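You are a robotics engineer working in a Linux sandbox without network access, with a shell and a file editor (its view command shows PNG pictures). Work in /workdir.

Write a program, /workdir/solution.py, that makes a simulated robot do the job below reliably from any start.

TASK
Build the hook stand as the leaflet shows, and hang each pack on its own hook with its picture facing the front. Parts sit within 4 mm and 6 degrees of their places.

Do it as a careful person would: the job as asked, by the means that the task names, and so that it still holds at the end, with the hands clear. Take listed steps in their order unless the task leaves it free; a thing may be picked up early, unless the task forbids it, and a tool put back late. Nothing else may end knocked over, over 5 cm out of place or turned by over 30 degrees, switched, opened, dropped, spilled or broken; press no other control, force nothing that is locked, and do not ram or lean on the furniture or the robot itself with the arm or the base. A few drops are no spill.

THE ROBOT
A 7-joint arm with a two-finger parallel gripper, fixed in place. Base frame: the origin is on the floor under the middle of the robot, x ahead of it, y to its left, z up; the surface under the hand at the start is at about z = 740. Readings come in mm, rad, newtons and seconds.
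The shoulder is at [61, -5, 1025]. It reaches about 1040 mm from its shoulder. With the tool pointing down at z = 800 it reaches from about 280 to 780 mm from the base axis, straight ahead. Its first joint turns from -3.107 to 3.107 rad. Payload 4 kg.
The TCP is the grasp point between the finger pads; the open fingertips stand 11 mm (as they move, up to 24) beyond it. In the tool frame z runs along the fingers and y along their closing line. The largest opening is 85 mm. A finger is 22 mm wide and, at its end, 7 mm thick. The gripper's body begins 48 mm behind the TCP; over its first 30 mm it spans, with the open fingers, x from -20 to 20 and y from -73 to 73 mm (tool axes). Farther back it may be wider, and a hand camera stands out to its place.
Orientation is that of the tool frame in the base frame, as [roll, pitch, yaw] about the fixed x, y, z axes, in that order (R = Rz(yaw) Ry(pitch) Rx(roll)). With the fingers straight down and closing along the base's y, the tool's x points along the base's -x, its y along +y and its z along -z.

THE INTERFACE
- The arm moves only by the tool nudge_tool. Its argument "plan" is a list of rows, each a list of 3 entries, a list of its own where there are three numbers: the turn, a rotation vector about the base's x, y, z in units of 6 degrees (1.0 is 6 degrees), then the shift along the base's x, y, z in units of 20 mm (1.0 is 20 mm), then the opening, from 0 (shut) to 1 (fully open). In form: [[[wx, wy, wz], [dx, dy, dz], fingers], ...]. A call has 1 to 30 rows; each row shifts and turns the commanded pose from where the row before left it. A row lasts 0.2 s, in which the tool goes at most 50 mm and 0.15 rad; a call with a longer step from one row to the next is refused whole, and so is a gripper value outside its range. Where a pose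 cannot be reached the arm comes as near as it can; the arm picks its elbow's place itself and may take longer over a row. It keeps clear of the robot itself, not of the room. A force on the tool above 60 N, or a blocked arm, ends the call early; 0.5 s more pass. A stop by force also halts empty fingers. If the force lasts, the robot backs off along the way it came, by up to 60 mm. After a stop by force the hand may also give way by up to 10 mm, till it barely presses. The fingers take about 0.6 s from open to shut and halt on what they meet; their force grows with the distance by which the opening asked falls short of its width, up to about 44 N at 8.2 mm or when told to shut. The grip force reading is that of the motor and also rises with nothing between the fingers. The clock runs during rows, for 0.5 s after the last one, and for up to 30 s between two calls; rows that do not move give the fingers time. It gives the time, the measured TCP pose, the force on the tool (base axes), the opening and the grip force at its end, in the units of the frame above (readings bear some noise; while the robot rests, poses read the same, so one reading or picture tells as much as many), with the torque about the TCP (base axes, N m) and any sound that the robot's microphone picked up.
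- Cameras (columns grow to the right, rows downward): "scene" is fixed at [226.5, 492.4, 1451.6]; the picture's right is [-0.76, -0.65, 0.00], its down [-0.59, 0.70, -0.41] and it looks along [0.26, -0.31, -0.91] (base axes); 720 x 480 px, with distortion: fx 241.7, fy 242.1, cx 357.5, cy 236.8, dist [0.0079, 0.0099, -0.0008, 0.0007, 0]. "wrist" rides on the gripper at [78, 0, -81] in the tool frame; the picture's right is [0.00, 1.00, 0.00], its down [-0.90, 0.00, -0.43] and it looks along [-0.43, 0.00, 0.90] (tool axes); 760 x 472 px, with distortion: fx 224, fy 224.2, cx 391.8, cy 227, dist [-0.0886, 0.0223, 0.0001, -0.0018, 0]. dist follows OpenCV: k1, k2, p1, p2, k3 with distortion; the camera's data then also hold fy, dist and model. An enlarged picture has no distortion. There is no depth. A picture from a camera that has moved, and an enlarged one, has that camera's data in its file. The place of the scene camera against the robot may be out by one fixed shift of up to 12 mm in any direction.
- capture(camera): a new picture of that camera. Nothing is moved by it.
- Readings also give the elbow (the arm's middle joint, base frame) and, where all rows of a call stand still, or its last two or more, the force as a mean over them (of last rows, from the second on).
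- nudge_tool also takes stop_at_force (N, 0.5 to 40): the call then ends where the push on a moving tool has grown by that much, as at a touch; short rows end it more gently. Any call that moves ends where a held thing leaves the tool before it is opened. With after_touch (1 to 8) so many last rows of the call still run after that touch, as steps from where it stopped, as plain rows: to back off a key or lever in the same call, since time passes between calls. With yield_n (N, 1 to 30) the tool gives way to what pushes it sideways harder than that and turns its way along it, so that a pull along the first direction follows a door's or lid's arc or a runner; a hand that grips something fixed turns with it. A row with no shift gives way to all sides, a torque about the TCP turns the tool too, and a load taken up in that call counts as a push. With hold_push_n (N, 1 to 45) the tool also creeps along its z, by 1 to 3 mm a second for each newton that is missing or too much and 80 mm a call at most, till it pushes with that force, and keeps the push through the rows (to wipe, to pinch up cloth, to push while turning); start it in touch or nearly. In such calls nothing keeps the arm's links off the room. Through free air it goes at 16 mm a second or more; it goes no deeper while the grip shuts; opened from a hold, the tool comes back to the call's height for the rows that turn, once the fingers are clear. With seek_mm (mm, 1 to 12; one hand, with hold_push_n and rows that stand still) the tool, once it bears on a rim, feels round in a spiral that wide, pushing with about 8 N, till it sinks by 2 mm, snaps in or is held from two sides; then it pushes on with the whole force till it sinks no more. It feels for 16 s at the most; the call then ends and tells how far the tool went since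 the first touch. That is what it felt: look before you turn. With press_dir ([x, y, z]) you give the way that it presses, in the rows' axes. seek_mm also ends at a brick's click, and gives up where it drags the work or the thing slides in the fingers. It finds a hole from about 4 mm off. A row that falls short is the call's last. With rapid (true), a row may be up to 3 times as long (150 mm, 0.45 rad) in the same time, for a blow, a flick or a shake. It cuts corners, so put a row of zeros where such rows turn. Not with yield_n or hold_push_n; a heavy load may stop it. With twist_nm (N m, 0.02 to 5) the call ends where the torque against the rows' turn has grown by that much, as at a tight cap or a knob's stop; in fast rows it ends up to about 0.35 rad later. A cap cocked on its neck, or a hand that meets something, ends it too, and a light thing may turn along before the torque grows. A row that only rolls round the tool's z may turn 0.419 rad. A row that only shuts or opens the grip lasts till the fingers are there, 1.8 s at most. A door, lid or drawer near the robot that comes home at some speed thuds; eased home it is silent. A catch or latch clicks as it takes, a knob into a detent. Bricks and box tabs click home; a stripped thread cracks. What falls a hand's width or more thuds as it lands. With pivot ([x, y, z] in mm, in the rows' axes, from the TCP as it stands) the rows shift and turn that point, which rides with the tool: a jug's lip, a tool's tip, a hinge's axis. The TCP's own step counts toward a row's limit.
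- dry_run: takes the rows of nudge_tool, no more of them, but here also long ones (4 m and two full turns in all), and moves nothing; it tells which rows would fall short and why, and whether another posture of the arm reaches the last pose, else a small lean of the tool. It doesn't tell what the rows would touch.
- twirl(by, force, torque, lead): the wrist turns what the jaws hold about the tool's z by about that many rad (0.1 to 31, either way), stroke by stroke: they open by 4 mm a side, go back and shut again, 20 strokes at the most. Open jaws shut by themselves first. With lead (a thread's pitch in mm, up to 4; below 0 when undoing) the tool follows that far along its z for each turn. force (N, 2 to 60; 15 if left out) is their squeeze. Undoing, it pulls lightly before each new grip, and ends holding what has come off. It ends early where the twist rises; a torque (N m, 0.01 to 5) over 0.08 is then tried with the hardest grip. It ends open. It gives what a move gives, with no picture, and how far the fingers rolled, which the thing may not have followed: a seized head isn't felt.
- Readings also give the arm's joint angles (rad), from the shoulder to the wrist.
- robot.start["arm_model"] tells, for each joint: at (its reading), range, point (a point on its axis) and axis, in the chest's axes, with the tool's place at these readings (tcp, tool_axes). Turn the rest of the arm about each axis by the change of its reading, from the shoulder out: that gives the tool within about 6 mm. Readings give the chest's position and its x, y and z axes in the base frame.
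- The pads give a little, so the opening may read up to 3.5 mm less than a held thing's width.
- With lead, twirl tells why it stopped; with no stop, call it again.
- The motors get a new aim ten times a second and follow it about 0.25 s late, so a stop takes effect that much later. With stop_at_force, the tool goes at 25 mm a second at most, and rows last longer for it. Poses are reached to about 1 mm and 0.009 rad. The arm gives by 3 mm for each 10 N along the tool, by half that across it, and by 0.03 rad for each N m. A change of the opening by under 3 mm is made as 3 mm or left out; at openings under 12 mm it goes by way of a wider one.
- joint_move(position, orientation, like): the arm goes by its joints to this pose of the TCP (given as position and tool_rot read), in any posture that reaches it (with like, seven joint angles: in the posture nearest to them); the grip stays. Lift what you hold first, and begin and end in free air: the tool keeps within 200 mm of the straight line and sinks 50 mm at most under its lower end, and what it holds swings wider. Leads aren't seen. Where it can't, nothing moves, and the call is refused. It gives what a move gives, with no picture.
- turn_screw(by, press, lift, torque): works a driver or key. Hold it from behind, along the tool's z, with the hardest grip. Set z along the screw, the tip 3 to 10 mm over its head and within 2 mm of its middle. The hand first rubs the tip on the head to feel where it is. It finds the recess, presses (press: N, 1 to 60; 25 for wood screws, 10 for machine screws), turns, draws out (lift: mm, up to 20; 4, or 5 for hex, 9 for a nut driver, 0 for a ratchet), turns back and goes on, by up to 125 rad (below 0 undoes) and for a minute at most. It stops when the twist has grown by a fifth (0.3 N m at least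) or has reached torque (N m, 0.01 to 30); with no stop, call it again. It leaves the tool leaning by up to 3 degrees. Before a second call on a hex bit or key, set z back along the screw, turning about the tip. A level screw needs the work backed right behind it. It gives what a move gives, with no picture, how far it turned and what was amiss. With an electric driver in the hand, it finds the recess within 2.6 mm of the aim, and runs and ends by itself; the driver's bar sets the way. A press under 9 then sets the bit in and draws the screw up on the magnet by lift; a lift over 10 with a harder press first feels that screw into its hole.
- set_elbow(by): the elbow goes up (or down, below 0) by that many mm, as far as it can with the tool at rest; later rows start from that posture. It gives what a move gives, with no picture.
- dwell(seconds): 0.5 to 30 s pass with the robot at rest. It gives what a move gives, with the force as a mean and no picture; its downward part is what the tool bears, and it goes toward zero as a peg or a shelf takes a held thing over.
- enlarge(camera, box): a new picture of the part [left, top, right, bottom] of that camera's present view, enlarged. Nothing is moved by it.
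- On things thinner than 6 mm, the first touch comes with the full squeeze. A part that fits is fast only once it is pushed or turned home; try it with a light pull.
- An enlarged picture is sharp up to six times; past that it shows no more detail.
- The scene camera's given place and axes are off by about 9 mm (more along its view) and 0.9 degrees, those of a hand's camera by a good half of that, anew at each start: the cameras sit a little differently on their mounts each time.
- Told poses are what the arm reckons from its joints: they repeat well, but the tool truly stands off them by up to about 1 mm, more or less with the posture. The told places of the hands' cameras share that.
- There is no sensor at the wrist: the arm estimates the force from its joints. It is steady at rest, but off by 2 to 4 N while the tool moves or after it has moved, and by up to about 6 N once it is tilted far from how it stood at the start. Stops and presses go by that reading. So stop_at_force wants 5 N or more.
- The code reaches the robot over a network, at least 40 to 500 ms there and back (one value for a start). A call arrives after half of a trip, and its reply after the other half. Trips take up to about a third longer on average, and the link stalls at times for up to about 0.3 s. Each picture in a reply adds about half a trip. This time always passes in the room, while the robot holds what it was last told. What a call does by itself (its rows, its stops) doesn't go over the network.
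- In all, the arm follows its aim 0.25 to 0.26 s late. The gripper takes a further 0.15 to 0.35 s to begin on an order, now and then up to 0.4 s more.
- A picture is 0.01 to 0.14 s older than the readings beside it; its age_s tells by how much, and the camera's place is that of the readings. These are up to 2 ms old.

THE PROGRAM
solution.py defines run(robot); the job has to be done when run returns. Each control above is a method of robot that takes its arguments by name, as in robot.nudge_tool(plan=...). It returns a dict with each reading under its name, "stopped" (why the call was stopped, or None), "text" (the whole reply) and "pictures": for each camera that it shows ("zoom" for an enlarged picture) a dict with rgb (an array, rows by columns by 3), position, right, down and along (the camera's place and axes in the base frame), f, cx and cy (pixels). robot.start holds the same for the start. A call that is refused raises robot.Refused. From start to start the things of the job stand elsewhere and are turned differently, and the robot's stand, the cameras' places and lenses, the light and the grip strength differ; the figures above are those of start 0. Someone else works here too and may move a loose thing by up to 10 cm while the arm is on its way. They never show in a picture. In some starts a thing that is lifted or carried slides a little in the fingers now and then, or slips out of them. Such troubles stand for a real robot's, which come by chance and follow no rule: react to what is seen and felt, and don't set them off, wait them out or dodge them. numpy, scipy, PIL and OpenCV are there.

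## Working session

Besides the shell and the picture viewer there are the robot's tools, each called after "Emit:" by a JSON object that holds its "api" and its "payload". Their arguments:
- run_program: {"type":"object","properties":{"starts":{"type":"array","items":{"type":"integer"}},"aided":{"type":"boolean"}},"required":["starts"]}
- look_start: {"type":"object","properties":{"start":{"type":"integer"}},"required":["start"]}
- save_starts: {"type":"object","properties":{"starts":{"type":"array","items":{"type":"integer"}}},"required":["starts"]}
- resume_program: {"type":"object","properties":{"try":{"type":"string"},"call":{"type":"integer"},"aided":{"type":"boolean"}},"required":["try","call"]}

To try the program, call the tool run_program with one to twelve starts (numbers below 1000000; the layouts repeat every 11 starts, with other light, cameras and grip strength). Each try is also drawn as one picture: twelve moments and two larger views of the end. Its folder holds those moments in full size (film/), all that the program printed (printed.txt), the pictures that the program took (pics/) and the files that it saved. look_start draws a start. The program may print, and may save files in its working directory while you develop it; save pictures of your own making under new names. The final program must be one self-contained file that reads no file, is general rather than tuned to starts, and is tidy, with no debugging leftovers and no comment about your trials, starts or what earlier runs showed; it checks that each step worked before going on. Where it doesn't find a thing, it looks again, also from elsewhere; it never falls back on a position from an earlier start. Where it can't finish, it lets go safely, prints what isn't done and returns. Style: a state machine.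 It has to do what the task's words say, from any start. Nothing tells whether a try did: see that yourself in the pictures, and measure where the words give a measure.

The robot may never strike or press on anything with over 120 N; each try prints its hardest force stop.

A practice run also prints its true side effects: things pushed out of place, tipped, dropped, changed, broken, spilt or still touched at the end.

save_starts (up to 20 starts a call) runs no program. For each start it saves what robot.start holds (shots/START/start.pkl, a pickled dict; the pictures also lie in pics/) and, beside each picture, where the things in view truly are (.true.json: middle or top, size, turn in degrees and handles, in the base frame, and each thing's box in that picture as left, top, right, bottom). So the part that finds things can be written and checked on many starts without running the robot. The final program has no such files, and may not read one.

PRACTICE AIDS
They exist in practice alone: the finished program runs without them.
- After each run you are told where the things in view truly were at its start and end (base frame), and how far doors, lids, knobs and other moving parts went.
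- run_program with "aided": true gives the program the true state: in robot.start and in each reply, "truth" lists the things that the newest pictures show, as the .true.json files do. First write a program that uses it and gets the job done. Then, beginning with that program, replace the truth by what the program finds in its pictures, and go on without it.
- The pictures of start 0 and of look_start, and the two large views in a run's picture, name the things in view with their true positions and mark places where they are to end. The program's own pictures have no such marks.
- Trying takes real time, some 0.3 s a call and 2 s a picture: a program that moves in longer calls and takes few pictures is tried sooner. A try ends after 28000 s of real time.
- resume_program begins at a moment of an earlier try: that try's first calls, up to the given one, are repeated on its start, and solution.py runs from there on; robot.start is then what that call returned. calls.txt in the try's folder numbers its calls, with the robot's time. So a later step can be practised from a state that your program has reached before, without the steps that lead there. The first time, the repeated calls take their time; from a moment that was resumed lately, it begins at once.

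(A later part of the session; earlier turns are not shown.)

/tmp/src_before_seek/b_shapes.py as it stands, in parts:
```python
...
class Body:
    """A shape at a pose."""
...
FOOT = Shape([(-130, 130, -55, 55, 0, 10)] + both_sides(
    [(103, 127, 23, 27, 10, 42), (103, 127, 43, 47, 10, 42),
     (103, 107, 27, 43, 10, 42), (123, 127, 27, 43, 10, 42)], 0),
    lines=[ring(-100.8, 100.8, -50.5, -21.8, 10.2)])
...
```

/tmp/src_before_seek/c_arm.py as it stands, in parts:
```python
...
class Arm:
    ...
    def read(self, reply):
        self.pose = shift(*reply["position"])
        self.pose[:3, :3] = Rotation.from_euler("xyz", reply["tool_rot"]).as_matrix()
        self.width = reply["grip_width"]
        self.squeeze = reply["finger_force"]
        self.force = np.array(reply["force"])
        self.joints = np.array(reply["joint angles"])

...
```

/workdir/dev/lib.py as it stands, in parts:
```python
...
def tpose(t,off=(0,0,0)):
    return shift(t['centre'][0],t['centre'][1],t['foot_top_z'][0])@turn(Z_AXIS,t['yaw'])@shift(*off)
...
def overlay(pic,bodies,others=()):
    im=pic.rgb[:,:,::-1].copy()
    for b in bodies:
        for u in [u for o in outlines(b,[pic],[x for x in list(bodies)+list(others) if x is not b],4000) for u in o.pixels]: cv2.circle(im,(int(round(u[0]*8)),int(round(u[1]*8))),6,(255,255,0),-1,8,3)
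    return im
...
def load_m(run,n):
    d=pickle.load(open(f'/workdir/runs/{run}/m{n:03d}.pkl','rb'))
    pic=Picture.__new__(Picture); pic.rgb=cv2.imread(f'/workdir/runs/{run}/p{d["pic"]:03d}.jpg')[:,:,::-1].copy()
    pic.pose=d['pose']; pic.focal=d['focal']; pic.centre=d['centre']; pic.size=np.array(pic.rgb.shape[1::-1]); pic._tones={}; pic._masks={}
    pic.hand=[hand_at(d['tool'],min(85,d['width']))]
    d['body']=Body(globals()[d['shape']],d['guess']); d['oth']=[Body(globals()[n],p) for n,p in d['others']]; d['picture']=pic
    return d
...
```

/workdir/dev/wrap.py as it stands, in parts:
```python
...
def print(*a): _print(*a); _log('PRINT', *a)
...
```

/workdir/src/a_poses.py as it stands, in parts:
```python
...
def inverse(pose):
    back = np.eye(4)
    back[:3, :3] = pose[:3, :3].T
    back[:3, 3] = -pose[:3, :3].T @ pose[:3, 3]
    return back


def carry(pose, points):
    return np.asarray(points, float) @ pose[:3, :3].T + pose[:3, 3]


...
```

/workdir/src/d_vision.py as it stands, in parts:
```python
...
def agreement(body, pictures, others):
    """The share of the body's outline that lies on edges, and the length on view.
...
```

View /workdir/v/a.jpg

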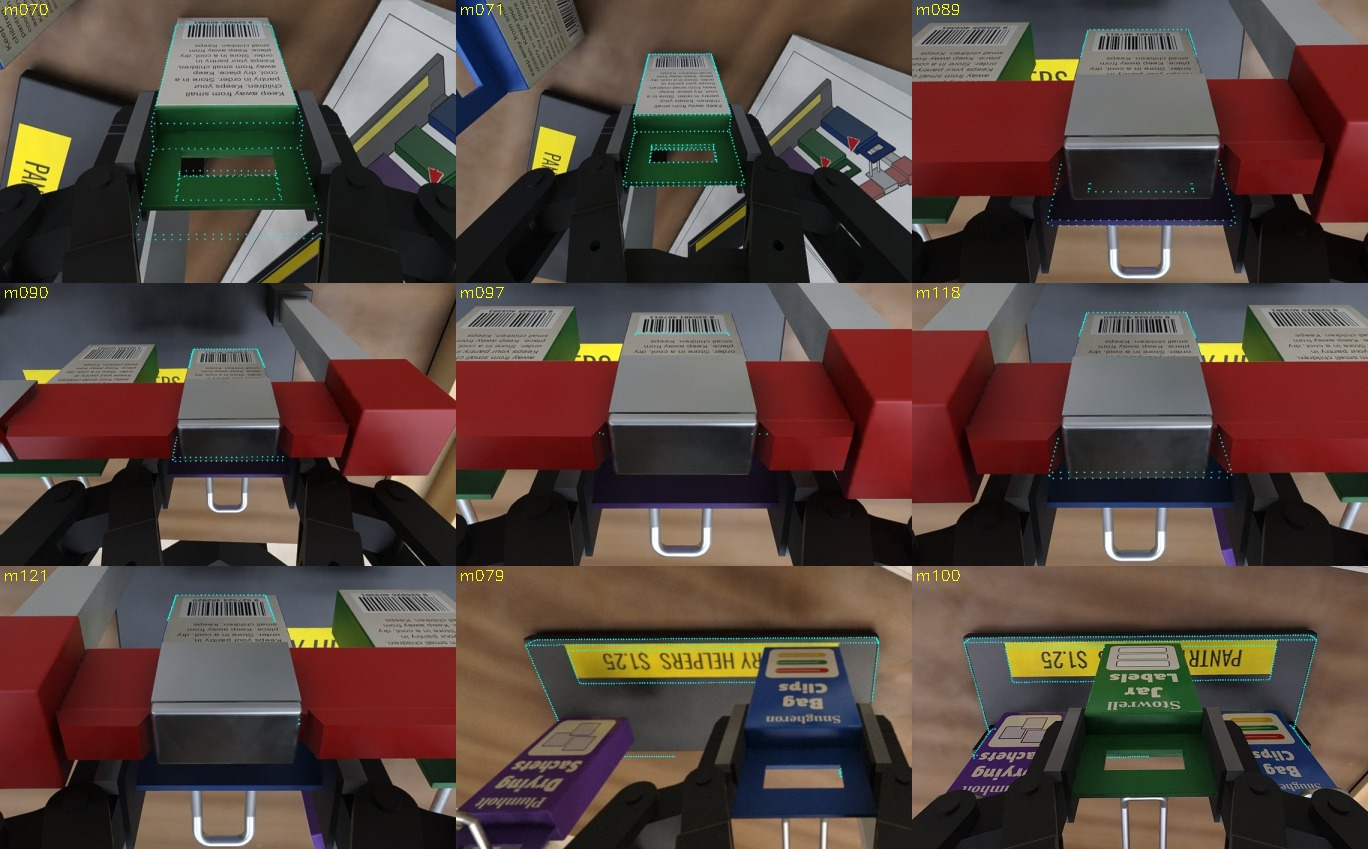

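```bash
cd /workdir && cat > dev/f1.py <<'EOF'
exec(open('/workdir/dev/lib.py').read())
ims=[]
for run,n in (('021_start7',79),('021_start8',91)):
    d=load_m(run,n); t=d['truth']; b=Body(FOOT,tpose(t)); P=d['picture']
    print(t,d['guess'][:3,3],d['found'][:3,3],'eye',carry(inverse(b.pose),P.eye))
    for bb in (b,Body(FOOT,d['found'])):
        print(agreement(bb,[P],d['oth']))
        ims.append(cv2.resize(overlay(P,[bb],d['oth'])[40:300,60:760],None,fx=1.0,fy=1.0))
cv2.imwrite('v/a.jpg',np.vstack([np.hstack(ims[:2]),np.hstack(ims[2:])]),[1,95])
EOF
python3 dev/f1.py; grep -n -B5 -A3 " m69 " runs/021_start3/log.txt | cut -c1-170
```

```text
{'name': 'stand foot', 'centre': [381.0, 535.0, 761.0], 'size': [260.0, 110.0, 42.0], 'yaw': 159.0, 'tilt': 0, 'foot_top_z': [740.0, 782.0]} [381.3  532.62 740.  ] [379.49 528.22 740.  ] eye [ -71.58 -141.84  218.27]
(np.float64(0.3084565793429265), np.float64(675.17686645149))
(np.float64(0.7188782901718919), np.float64(645.6849263343306))
{'name': 'stand foot', 'centre': [297.0, 571.0, 761.0], 'size': [260.0, 110.0, 42.0], 'yaw': 138.0, 'tilt': 0, 'foot_top_z': [740.0, 782.0]} [296.6  572.19 740.  ] [293.85 568.29 740.  ] eye [   5.51 -127.65  215.78]
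(np.float64(0.3956216777102213), np.float64(754.2604594875045))
(np.float64(0.7090348082524475), np.float64(708.0015063788554))
282- facing purple pack True
283-GRIP purple pack
284-   #172 t424 nudge n1 gNone p[266.1 523.3 888.4] F[-1.   0.6  3.8] w67.9 f0.1 dq0.49 e55 
285-   #173 t428 nudge n11 g10 p[266.8 524.2 822.6] F[ 0.2 -1.1  8.2] w67.9 f0.0 dq0.44 e55 
286-   #174 t430 nudge n2 gNone p[266.5 524.3 822.6] F[-0.6 -1.   7.9] w45.5 f6.3 dq0.44 e56 
287: m69 purple pack r0.53 v404 f588 d[-0.  -2.4  2.5] [-1.6  0.   0. ] at[266.  524.1 799.3]
288-      err[1.  1.1 7.3] tilt 0.9/0 yaw -61/-61
289- m70 purple pack r0.84 v407 f407 d[ 0.  -2.6 -5.5] [-1.2 -0.   0.1] at[265.6 523.8 791.3]
290-      err[ 0.6  0.8 -0.7] tilt 0.4/0 yaw -61/-61
```

View /workdir/v/a.jpg

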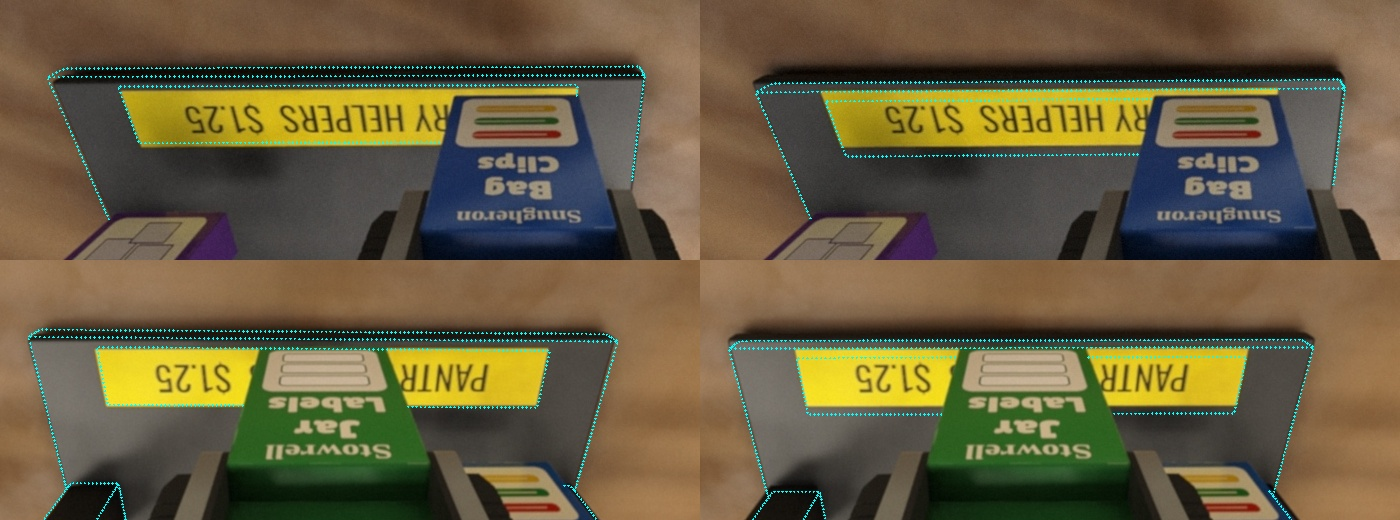

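```bash
cd /workdir && for r in runs/016_* runs/020_* runs/021_*; do awk -v r=$r '/^  plan .* pack/{pl=$0} /^GRIP .* pack/{getline; a=$0; getline; b=$0; getline; print r, pl; print "   ", b}' $r/log.txt | sed -E 's/ +/ /g; s/runs\///' | paste - - | sed -E 's/ open.*#/ #/' | cut -c1-170; done
```

```text
016_start0 plan blue pack slot 0 lean 10 cost 10.0 #168 t424 nudge n11 g10 p[ 55.2 540.3 817.4] F[ 0.1 -1. 2. ] w68.0 f0.1 dq0.28 e41 
016_start0 plan purple pack slot 2 lean 10 cost 13.0 #198 t496 nudge n11 g10 p[ 64.9 604.8 816.8] F[1.3 1.7 1.5] w68.4 f0.0 dq0.48 e64 
016_start0 plan green pack slot 1 lean 0 cost 15.0 #224 t564 nudge n11 g10 p[193.2 656.4 827.9] F[-1.2 0.3 1.2] w68.0 f0.1 dq0.41 e48 
016_start2 plan purple pack slot 2 lean 10 cost 13.0 #173 t431 nudge n11 g10 p[229.2 567.7 817.5] F[0.4 1. 1.4] w68.0 f0.0 dq0.33 e56 
016_start3 plan purple pack slot 2 lean 0 cost 0.0 #191 t450 nudge n11 g10 p[264.7 523.3 816.8] F[ 1.2 -1.3 1.8] w67.9 f0.1 dq0.34 e55 
016_start3 plan green pack slot None lean 0 cost 0.0 #212 t509 nudge n11 g10 p[279.4 615.9 817. ] F[-0.4 2. 1.6] w67.9 f0.0 dq0.08 e65 
016_start3 plan green pack slot 1 lean 0 cost 15.0 #231 t558 nudge n11 g10 p[368.8 393.1 827.9] F[-1. 1.6 1.8] w67.9 f0.1 dq0.49 e60 
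016_start4 plan green pack slot 1 lean 10 cost 13.0 #150 t305 nudge n11 g10 p[292.8 668.1 817.1] F[-0.6 1.2 0.4] w68.1 f0.0 dq0.51 e66 
016_start4 plan purple pack slot 2 lean 10 cost 25.0 #176 t369 nudge n11 g10 p[105.9 716.6 828.1] F[0.4 0.1 2.1] w68.1 f0.1 dq0.07 e41 
016_start4 plan blue pack slot None lean 30 cost 30.0 #206 t454 nudge n11 g10 p[322.9 760. 815.5] F[ 1.1 -0.1 1.1] w68.1 f0.1 dq0.44 e29 
016_start4 plan blue pack slot 0 lean 0 cost 15.0 #226 t498 nudge n11 g10 p[495.2 244.5 828. ] F[0.8 1.2 1.5] w68.1 f0.1 dq0.58 e61 
016_start6 plan green pack slot 1 lean 10 cost 10.0 #151 t346 nudge n11 g10 p[312.7 624.6 817.7] F[-0.9 -0.3 -1. ] w68.1 f0.0 dq0.36 e66 
016_start6 plan purple pack slot 2 lean 10 cost 28.0 #190 t440 nudge n11 g10 p[185.8 634.7 827.8] F[-0.1 -0.6 -0.7] w68.4 f0.0 dq0.14 e67 
016_start6 plan blue pack slot 0 lean 10 cost 25.0 #216 t501 nudge n11 g10 p[241.5 575.3 828.1] F[0.8 0.3 0.4] w68.4 f0.1 dq0.09 e77 
016_start7 plan purple pack slot 2 lean 0 cost 0.0 #192 t413 nudge n11 g10 p[159. 528.9 817.9] F[-0.7 1.5 2.9] w68.0 f0.0 dq0.19 e19 
016_start7 plan blue pack slot 0 lean 0 cost 0.0 #234 t519 nudge n11 g10 p[199.3 650.3 816.9] F[-1.2 1.3 1.5] w68.5 f0.1 dq0.63 e55 
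020_start5 plan green pack slot 1 lean 0 cost 0.0 w46 #146 t389 nudge n11 g10 p[181.6 689.3 817.9] F[-0.2 -2. 3.2] w67.9 f0.1 dq0.01 e19 
020_start5 plan blue pack slot 0 lean 0 cost 15.0 w46 #170 t459 nudge n11 g10 p[154.1 566. 828.8] F[-0.4 -0.8 1.9] w68.2 f0.0 dq0.03 e80 
020_start5 plan purple pack slot 2 lean 0 cost 15.0 w46 #193 t524 nudge n11 g10 p[ 77.5 632.7 828.9] F[ 1.4 -2.4 0.8] w67.9 f0.0 dq0.03 e84 
021_start10 plan green pack slot 1 lean 0 cost 0.0 w46 #173 t466 nudge n11 g10 p[211. 638.1 823.3] F[0. 1. 6.7] w68.0 f0.0 dq0.62 e63 
021_start10 plan purple pack slot 2 lean 0 cost 15.0 w46 #200 t538 nudge n11 g10 p[ 67.9 569.9 828.4] F[0.2 0.2 0.7] w68.0 f0.1 dq0.08 e79 
021_start10 plan blue pack slot 0 lean 0 cost 15.0 w46 #259 t698 nudge n11 g10 p[140.3 577.9 828.5] F[-1.1 0.1 0.2] w68.0 f0.0 dq0.18 e83 
021_start10 plan purple pack slot 2 lean 0 cost 15.0 w46 #311 t856 nudge n11 g10 p[231.9 404.1 828.5] F[1. 0.7 0.8] w68.4 f0.0 dq0.52 e48 
021_start10 plan blue pack slot 0 lean 40 cost 40.0 w46 #336 t928 nudge n11 g10 p[484.4 343.5 775.6] F[0.1 0.4 0.3] w68.0 f0.0 dq0.70 e55 
021_start3 plan purple pack slot 2 lean 0 cost 0.0 w46 #173 t428 nudge n11 g10 p[266.8 524.2 822.6] F[ 0.2 -1.1 8.2] w67.9 f0.0 dq0.44 e55 
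021_start3 plan blue pack slot 0 lean 0 cost 0.0 w46 #198 t496 nudge n11 g10 p[201.5 590.3 817.5] F[0.8 0.9 1.6] w67.9 f0.0 dq0.56 e83 
021_start3 plan green pack slot None lean 0 cost 0.0 w46 #219 t554 nudge n11 g10 p[278.7 615.7 817.5] F[-0.8 1.6 1. ] w67.9 f0.0 dq0.19 e66 
021_start3 plan green pack slot 1 lean 0 cost 15.0 w46 #237 t604 nudge n11 g10 p[366.6 393.1 828.9] F[0.8 1. 1.1] w67.9 f0.1 dq0.20 e61 
021_start7 plan purple pack slot 2 lean 0 cost 0.0 w46 #174 t391 nudge n11 g10 p[160.4 527.6 817.2] F[-1.4 1. 2.4] w68.0 f0.1 dq0.35 e20 
021_start7 plan blue pack slot 0 lean 0 cost 0.0 w46 #198 t453 nudge n11 g10 p[200.2 650. 817.7] F[-0.3 0.2 0.3] w68.5 f0.1 dq0.30 e55 
021_start7 plan green pack slot None lean 10 cost 10.0 w46 #220 t509 nudge n11 g10 p[235.8 711. 817.3] F[-1.5 -0.2 1.1] w68.5 f0.1 dq0.32 e26 
021_start7 plan green pack slot 1 lean 0 cost 15.0 w46 #248 t580 nudge n11 g10 p[268.9 421.5 828. ] F[-1.2 0.3 2.3] w68.9 f0.0 dq0.03 e54 
021_start8 plan purple pack slot 2 lean 0 cost 0.0 w46 #152 t348 nudge n11 g10 p[101.3 686.8 817.7] F[0.3 0.6 0.1] w68.5 f0.1 dq0.85 e31 
021_start8 plan blue pack slot 0 lean 10 cost 10.0 w46 #233 t676 nudge n11 g10 p[137.4 726.1 817. ] F[ 0.8 -0.2 -0.1] w68.5 f0.1 dq0.01 e28 
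021_start8 plan green pack slot None lean 30 cost 30.0 w46 #254 t733 nudge n11 g10 p[190.6 756.2 814.7] F[ 0. -0.4 -0.6] w67.9 f0.0 dq0.28 e28 
021_start8 plan green pack slot 1 lean 0 cost 15.0 w46 #274 t791 nudge n11 g10 p[210.5 477.3 828.1] F[0. 0.2 0.6] w68.5 f0.0 dq0.64 e61 
```

```bash
cd /workdir && ls && wc -l src/*.py dev/*.py && cat dev/mk.sh && cat src/a_poses.py src/b_shapes.py src/c_arm.py
```

```text
__pycache__
dev
pics
runs
shots
solution.py
src
start0
v
   109 src/a_poses.py
   192 src/b_shapes.py
   119 src/c_arm.py
   350 src/d_vision.py
   132 src/d_wseek.py
   315 src/e_parts.py
   320 src/f_planner.py
   574 src/g_job.py
    75 dev/base.py
    34 dev/brief.py
    37 dev/c1.py
    10 dev/c10.py
    44 dev/c2.py
     8 dev/c3.py
     6 dev/c4.py
    30 dev/c5.py
     6 dev/c6.py
    29 dev/c7.py
    52 dev/c8.py
    12 dev/c9.py
    25 dev/caldata.py
    14 dev/col.py
     9 dev/d1.py
    24 dev/d2.py
    88 dev/d3.py
     8 dev/d4.py
    25 dev/d5.py
    14 dev/d6.py
    15 dev/d7.py
    11 dev/d8.py
    51 dev/drops.py
    36 dev/e1.py
    24 dev/e2.py
    37 dev/e3.py
    37 dev/e4.py
    25 dev/e5.py
    23 dev/e6.py
     9 dev/f1.py
    46 dev/fit.py
    29 dev/fit_bar.py
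    43 dev/fit_rest.py
    34 dev/g1.py
    50 dev/g2.py
    79 dev/geo.py
    34 dev/lib.py
    21 dev/plan_view.py
    13 dev/sheet.py
    18 dev/t1.py
    10 dev/t10.py
    25 dev/t11.py
    18 dev/t12.py
    22 dev/t13.py
    24 dev/t2.py
    11 dev/t3.py
    18 dev/t4.py
    19 dev/t5.py
    23 dev/t6.py
    52 dev/t7.py
    12 dev/t8.py
    20 dev/t9.py
    87 dev/wrap.py
  3637 total
#!/bin/bash
cd /workdir; cat src/*.py dev/wrap.py > solution.py; python3 -m py_compile solution.py && python3 -m pyflakes solution.py 2>/dev/null | head
"""Builds the hook stand from its parts and hangs the three packs on it.

The hand camera is calibrated on the fingers.  Every part is then measured by
fitting its outline to pictures: where it lies, how it sits in the fingers, and where
it has come to rest.  Lengths are in mm and poses are 4x4 matrices in the base frame.
"""
import collections
import contextlib
import dataclasses
import enum
import functools
import itertools
import math

import cv2
import numpy as np
from scipy.optimize import least_squares
from scipy.spatial.transform import Rotation

TABLE_Z = 740.0
FULL_OPENING = 85.0
X_AXIS, Y_AXIS, Z_AXIS = np.eye(3)


class Trouble(Exception):
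    """A step did not go as planned."""


class Moved(Trouble):
    """A thing is no longer where it was seen."""


# ----------------------------------------------------------------------------- poses

def shift(x=0.0, y=0.0, z=0.0):
    pose = np.eye(4)
    pose[:3, 3] = x, y, z
    return pose


def twist(step):
    """The pose made of the shift step[:3] and the rotation vector step[3:] (rad)."""
    pose = shift(*step[:3])
    pose[:3, :3] = cv2.Rodrigues(np.array(step[3:], float))[0]
    return pose


def turn(axis, degrees):
    return twist([0, 0, 0, *(math.radians(degrees) * np.asarray(axis))])


def inverse(pose):
    back = np.eye(4)
    back[:3, :3] = pose[:3, :3].T
    back[:3, 3] = -pose[:3, :3].T @ pose[:3, 3]
    return back


def carry(pose, points):
    return np.asarray(points, float) @ pose[:3, :3].T + pose[:3, 3]


def heading(pose):
    """Direction of a pose's x axis seen from above, in degrees."""
    return math.degrees(math.atan2(pose[1, 0], pose[0, 0]))


def laid_flat(pose):
    return shift(*pose[:2, 3], TABLE_Z) @ turn(Z_AXIS, heading(pose))


def rotation_between(a, b):
    """The rotation vector, in the outer frame, that turns pose a into pose b."""
    return Rotation.from_matrix(b[:3, :3] @ a[:3, :3].T).as_rotvec()


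def gap(a, b):
    """Distance (mm) and angle (degrees) between two poses."""
    cosine = (np.sum(a[:3, :3] * b[:3, :3]) - 1) / 2
    return np.linalg.norm(a[:3, 3] - b[:3, 3]), math.degrees(math.acos(np.clip(cosine, -1, 1)))


def blend(a, b, share):
    pose = twist([0, 0, 0, *(share * rotation_between(a, b))]) @ a
    pose[:3, 3] = a[:3, 3] + share * (b[:3, 3] - a[:3, 3])
    return pose


def subdivide(poses, step, angle):
    """The poses after the first, with more put in so that no step is too long."""
    dense = []
    for a, b in zip(poses, poses[1:]):
        distance, turned = gap(a, b)
        count = max(1, math.ceil(max(distance / step, turned / angle)))
        dense += [blend(a, b, (i + 1) / count) for i in range(count)]
    return dense


def unit(vectors):
    return vectors / np.maximum(np.linalg.norm(vectors, axis=-1, keepdims=True), 1e-9)


def grid(*axes):
    return np.array(list(itertools.product(*axes)), float)


def span(reach, step):
    count = int(round(reach / step))
    return np.arange(-count, count + 1) * step


# ---------------------------------------------------------------------------- shapes

def box_distance(points, boxes):
    """Distance from each point to the nearest box; below zero inside a box."""
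    beyond = np.maximum(boxes[:, :, 0] - points[:, None], points[:, None] - boxes[:, :, 1])
    outside = np.sqrt((np.maximum(beyond, 0) ** 2).sum(2))
    return (outside + np.minimum(beyond.max(2), 0)).min(1)


def ring(x0, x1, y0, y1, z):
    return [(x0, y0, z), (x1, y0, z), (x1, y1, z), (x0, y1, z), (x0, y0, z)]


def both_sides(boxes, axis):
    """The boxes and their mirror images across this axis."""
    boxes = np.array(boxes, float).reshape(-1, 3, 2)
    mirrored = boxes.copy()
    mirrored[:, axis] = -boxes[:, axis, ::-1]
    return np.vstack([boxes, mirrored]).reshape(-1, 6).tolist()


class Shape:
    """Boxes (x0, x1, y0, y1, z0, z1), lines and round wires, sampled along their length."""

    def __init__(self, boxes, lines=(), wires=(), creases=True, spacing=2.0):
        self.boxes = np.array(boxes, float).reshape(-1, 3, 2)
        self.spacing = spacing
        rows = [self._creases()] if creases else []
        for paths, on_wire in ((lines, False), (wires, True)):
            rows += [self._samples(a, b, on_wire) for path in paths for a, b in zip(path, path[1:])]
        rows = np.vstack(rows)
        self.points, self.tangents, self.on_wire = rows[:, :3], rows[:, 3:6], rows[:, 6] > 0
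        self.corners = grid(*zip(self.points.min(0), self.points.max(0)))
        self.middle = self.corners.mean(0)
        self.radius = np.linalg.norm(self.corners[0] - self.middle)

    def _samples(self, a, b, on_wire=False):
        a, b = np.array(a, float), np.array(b, float)
        count = max(1, round(np.linalg.norm(b - a) / self.spacing))
        points = a + np.outer((np.arange(count) + 0.5) / count, b - a)
        return np.hstack([points, np.tile([*unit(b - a), on_wire], (count, 1))])

    def _creases(self):
        """Samples of those box edges that are edges of the whole solid."""
        rows = []
        for box in self.boxes:
            for a, b in itertools.combinations(grid(*box), 2):
                if np.count_nonzero(a - b) == 1:
                    samples = self._samples(a, b)
                    quarters = grid(*[[0] if along else [-0.1, 0.1] for along in a - b])
                    filled = sum(box_distance(samples[:, :3] + quarter, self.boxes) < 0
                                 for quarter in quarters)
                    rows.append(samples[filled % 2 == 1])
        return np.vstack(rows)


class Body:
    """A shape at a pose."""

    def __init__(self, shape, pose):
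        self.shape, self.pose = shape, pose

    @property
    def middle(self):
        return carry(self.pose, self.shape.middle)

    @property
    def corners(self):
        return carry(self.pose, self.shape.corners)

    @property
    def lowest(self):
        return (self.shape.points @ self.pose[2, :3]).min() + self.pose[2, 3]

    @property
    def highest(self):
        return (self.shape.points @ self.pose[2, :3]).max() + self.pose[2, 3]

    def blocks(self, eye, points):
        """Which of the points this body hides; the camera's own housing hides nothing."""
        back = inverse(self.pose)
        near = 40 / np.linalg.norm(points - eye, axis=1, keepdims=True)
        eye = carry(back, eye)
        slope = 1 / (carry(back, points) - eye + 1e-9)[:, None]
        low = (self.shape.boxes[:, :, 0] + 0.2 - eye) * slope
        high = (self.shape.boxes[:, :, 1] - 0.2 - eye) * slope
        enter, leave = np.minimum(low, high).max(2), np.maximum(low, high).min(2)
        return ((enter < leave) & (leave > near) & (enter < 1)).any(1)

    def clearance(self, other, enough=30.0):
        """The gap to another body, told up to `enough`."""
        least = enough
        for a, b in ((self, other), (other, self)):
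            relative = inverse(b.pose) @ a.pose
            bounds = b.shape.corners[[0, -1]].T[None]
            if box_distance(carry(relative, [a.shape.middle]), bounds) > a.shape.radius + least:
                break
            points = carry(relative, a.shape.points)
            points = points[box_distance(points, bounds) < least]
            if len(points):
                least = min(least, box_distance(points, b.shape.boxes).min())
        return least


def fingertip(opening):
    """How far the fingertips stand beyond the TCP."""
    return math.sqrt(57.5 ** 2 - (opening / 2 - 5.5) ** 2) - 33


@functools.lru_cache(maxsize=None)
def hand_shape(opening):
    half, tip = opening / 2, fingertip(opening)
    finger = [(-11, 11, half, half + 7.5, tip - 37.5, tip),
              (-9, 9, half + 7, half + 13, tip - 38, tip - 17),
              (-13.5, 13.5, half + 2, half + 19, tip - 46, tip - 36),
              (-13.5, 13.5, half + 19, half + 25, tip - 46, tip - 41),
              (-13.5, 13.5, half + 2, half + 31, tip - 57, tip - 45.5)]
    for share in np.linspace(0, 1, 5):
        y, z = 13.2 + share * (half - 5.5), -77.5 + share * (tip + 33)
        finger.append((-19.5, 19.5, y - 5.5, y + 5.5, z - 6, z + 6))
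        y, z = 62 + share * (half - 37), -87 + share * (tip + 34)
        finger.append((-13.5, 13.5, y - 7, y + 7, z - 8, z + 6))
    body = [(-37.5, 37.5, -37.5, 37.5, -150, -63), (-47, 47, -47, 47, -350, -150),
            (-62, -37, -18, 18, -135, -95), (40, 85, -46, 46, -175, -140),
            (37, 68, -13, 13, -125, -95), (68, 101, -13, 13, -110, -75)]
    return Shape(both_sides(finger, 1) + body, spacing=5.0)


def hand_at(tool, opening):
    return Body(hand_shape(round(opening)), tool)


def pads_shape():
    """The lines of the open finger pads that the hand camera sees against any background."""
    half, tip, lines = FULL_OPENING / 2 + 0.1, fingertip(FULL_OPENING + 0.2), []
    near, base = tip - 5, tip - 37.35
    for side in (-1, 1):
        face, rubber, back = side * half, side * (half + 1.6), side * (half + 6.65)
        lines += [[(10.9, back, near), (10.9, back, base), (10.9, rubber, base),
                   (10.9, rubber, near)], [(-7, face, tip), (7, face, tip)],
                  [(-10.9, face, near), (-10.9, face, base), (-10.9, rubber, base)]]
    return Shape(both_sides([(-10.9, 10.9, half, half + 6.65, base, tip)], 1), lines=lines,
                 creases=False, spacing=1.0)


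def post_shape():
    levels = [ring(-r, r, -r, r, z) for r, z in ((5, -75), (7.5, -71), (7.5, 71), (5, 75))]
    return Shape([(-7.5, 7.5, -7.5, 7.5, -71, 71), (-5, 5, -5, 5, -75, 75)],
                 lines=levels + list(zip(*levels))[:4], creases=False)


def bar_shape():
    """A web with slanted teeth between the notches, and a cap at each end."""
    teeth = [(14, 21), (15.8, 25.2), (56.2, 25.2), (58, 21),
             (86, 21), (87.8, 25.2), (101.2, 25.2), (103, 21)]
    teeth = [(-x, z) for x, z in teeth[::-1]] + teeth
    lines = [[(x, -4, z), (x, 4, z)] for x, z in teeth]
    for side in (-1, 1):
        cap = [ring(side * 103.1, side * 127, -11.9, 11.9, z) for z in (0, 25)]
        lines += [[(x, side * 4, z) for x, z in teeth], [(-103, side * 4, 1), (103, side * 4, 1)],
                  *cap, *list(zip(*cap))[:4]]
    return Shape([(-103, 103, -4, 4, 1, 21)] + both_sides(
        [(103.1, 127, -11.9, 11.9, 0, 25), (15.8, 56.2, -4, 4, 21, 25.2),
         (87.8, 101.2, -4, 4, 21, 25.2)], 0), lines=lines, creases=False)


def leaflet_shape():
    """A leaning sheet whose lower edge lies along x, with steps of boxes under it."""
    steps = [(-210, 210, 0.53 * z + 1, 193, z - 12, z) for z in range(12, 265, 12)]
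    sheet = [(-210, 0, 0), (210, 0, 0), (210, 140, 264), (-210, 140, 264), (-210, 0, 0)]
    return Shape(steps, lines=[sheet], creases=False, spacing=5.0)


# The front of every part faces its own -y.
FOOT = Shape([(-130, 130, -55, 55, 0, 10)] + both_sides(
    [(103, 127, 23, 27, 10, 42), (103, 127, 43, 47, 10, 42),
     (103, 107, 27, 43, 10, 42), (123, 127, 27, 43, 10, 42)], 0),
    lines=[ring(-100.8, 100.8, -50.5, -21.8, 10.2)])
PADS = pads_shape()
POST = post_shape()
BAR = bar_shape()
HOOK = Shape([(-13, 13, -6.8, 6.8, -3, 0), (-13, 13, -6.8, -4.4, -32.2, -3),
              (-13, 13, 4.4, 6.8, -23, -3)],
             wires=[[(-8, -7, -26), (-8, -60, -26), (-8, -65, -23.1), (-6.5, -67.5, -22.5),
                     (6.5, -67.5, -22.5), (8, -65, -23.1), (8, -60, -26), (8, -7, -26)]])
PACK = Shape([(-22.8, 22.8, -10.9, 10.9, 0, 74.6), (-23, 23, -0.9, 0.9, 74.6, 83.8),
              (-23, 23, -0.9, 0.9, 94, 104)] + both_sides([(14, 23, -0.9, 0.9, 83.8, 94)], 0))
BLOCK = Shape([(-132.5, 132.5, -32.5, 32.5, 0, 8.5), (-132.5, -41.5, -32.5, 32.5, 8.5, 31),
               (-37, 127, 13.5, 21.5, 8.5, 45)])
LEAFLET = leaflet_shape()

# ------------------------------------------------------------------------------- arm

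SHOULDER = np.array([60.0, 0.0, 1025.0])
UPPER_ARM, FOREARM, WRIST_TO_TCP = 420.8, 314.3, 309.5
FULL_STRETCH, WRIST_BEND = 727.0, 1.97
POINT_DOWN = turn(Y_AXIS, 180)


def bearing(point):
    """Direction of a point from the arm's first axis, in degrees."""
    return math.degrees(math.atan2(point[1] - SHOULDER[1], point[0] - SHOULDER[0]))


def radius_of(point):
    return math.hypot(point[0] - SHOULDER[0], point[1] - SHOULDER[1])


def around(direction, radius, z):
    """The pose at this bearing and radius from the first axis, x pointing outward."""
    return shift(*SHOULDER[:2]) @ turn(Z_AXIS, direction) @ shift(radius, 0, z)


def posture(tool):
    """Joint angles with the elbow up, and how far the wrist is from the shoulder."""
    wrist = tool[:3, 3] - WRIST_TO_TCP * tool[:3, 2] - SHOULDER
    stretch = np.linalg.norm(wrist)
    cosine = (stretch ** 2 - UPPER_ARM ** 2 - FOREARM ** 2) / (2 * UPPER_ARM * FOREARM)
    q1 = math.atan2(wrist[1], wrist[0])
    q4 = math.acos(np.clip(cosine, -1, 1))
    q2 = math.acos(wrist[2] / stretch) - math.atan2(
        FOREARM * math.sin(q4), UPPER_ARM + FOREARM * math.cos(q4))
    hand = (twist([0, 0, 0, 0, -q2 - q4, 0]) @ twist([0, 0, 0, 0, 0, -q1]) @ tool)[:3, :3]
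    q5 = -math.atan2(hand[1, 2], hand[0, 2])
    q6 = math.acos(np.clip(hand[2, 2], -1, 1))
    q7 = math.atan2(hand[2, 1], hand[2, 0])
    return np.array([q1, q2, 0.0, q4, q5, q6, q7]), stretch


def tool_at(q):
    """The inverse of posture."""
    arm = twist([*SHOULDER, 0, 0, q[0]]) @ twist([0, 0, 0, 0, q[1], 0]) @ shift(z=UPPER_ARM)
    arm = arm @ twist([0, 0, 0, 0, q[3], 0]) @ shift(z=FOREARM) @ twist([0, 0, 0, 0, 0, -q[4]])
    return arm @ twist([0, 0, 0, 0, q[5], 0]) @ twist([0, 0, WRIST_TO_TCP, 0, 0, math.pi - q[6]])


def ease(tool):
    """How far a pose is inside the arm's limits, in mm or in half degrees."""
    q, stretch = posture(tool)
    spare = min(2.45 - q[3], 2.3 - abs(q[4]), q[5] - 0.3, WRIST_BEND - q[5], 2.92 - abs(q[6]))
    return min(FULL_STRETCH - stretch, 2 * math.degrees(spare))


class Arm:
    """Moves the tool through poses and keeps track of the commanded pose."""

    def __init__(self, robot):
        self.robot = robot
        self._read(robot.start)
        self.aim = self.pose.copy()
        self.opening = min(self.width, FULL_OPENING)

    def _read(self, reply):
        self.pose = shift(*reply["position"])
        self.pose[:3, :3] = Rotation.from_euler("xyz", reply["tool_rot"]).as_matrix()
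        self.width = reply["grip_width"]
        self.squeeze = reply["finger_force"]
        self.force = np.array(reply["force"])
        self.joints = np.array(reply["joint angles"])

    @property
    def hand(self):
        return hand_at(self.pose, min(self.width, FULL_OPENING))

    @property
    def swivel(self):
        """How far (rad) the joints are from the posture with the elbow up."""
        return np.abs(self.joints - posture(self.pose)[0]).max()

    def _row(self, a, b):
        return [(rotation_between(a, b) / math.radians(6)).tolist(),
                ((b[:3, 3] - a[:3, 3]) / 20).tolist(), self.opening / FULL_OPENING]

    def move(self, poses, step=35.0, guard=None, settle=2):
        """Goes through the poses.  Returns False where it was stopped on the way."""
        dense = subdivide([self.aim, *poses], step, min(7.5, step * 0.4))
        dense += [dense[-1]] * settle
        options = {"stop_at_force": guard} if guard else {}
        for first in range(0, len(dense), 30):
            chunk = [self.aim] + dense[first:first + 30]
            reply = self.robot.nudge_tool(
                plan=[self._row(a, b) for a, b in zip(chunk, chunk[1:])], **options)
            self._read(reply)
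            self.aim = chunk[-1]
            distance, angle = gap(self.aim, self.pose)
            if reply["stopped"] or distance > 12 or angle > 4:
                self.aim = self.pose.copy()
                return False
        if not guard:
            self.aim = blend(self.aim, self.pose, 1.0 if distance > 2 or angle > 0.8 else 0.25)
        return True

    def set_opening(self, opening):
        self.opening = float(np.clip(opening, 0, FULL_OPENING))
        self._read(self.robot.nudge_tool(plan=[self._row(self.aim, self.aim)] * 2))

    def raise_elbow(self):
        self._read(self.robot.set_elbow(by=250))
        self.aim = self.pose.copy()

    def unwind(self, tool):
        """Goes by the joints to this pose, with the elbow up."""
        reply = self.robot.joint_move(
            position=tool[:3, 3].tolist(),
            orientation=Rotation.from_matrix(tool[:3, :3]).as_euler("xyz").tolist(),
            like=posture(tool)[0].tolist())
        self._read(reply)
        self.aim = self.pose.copy()
```

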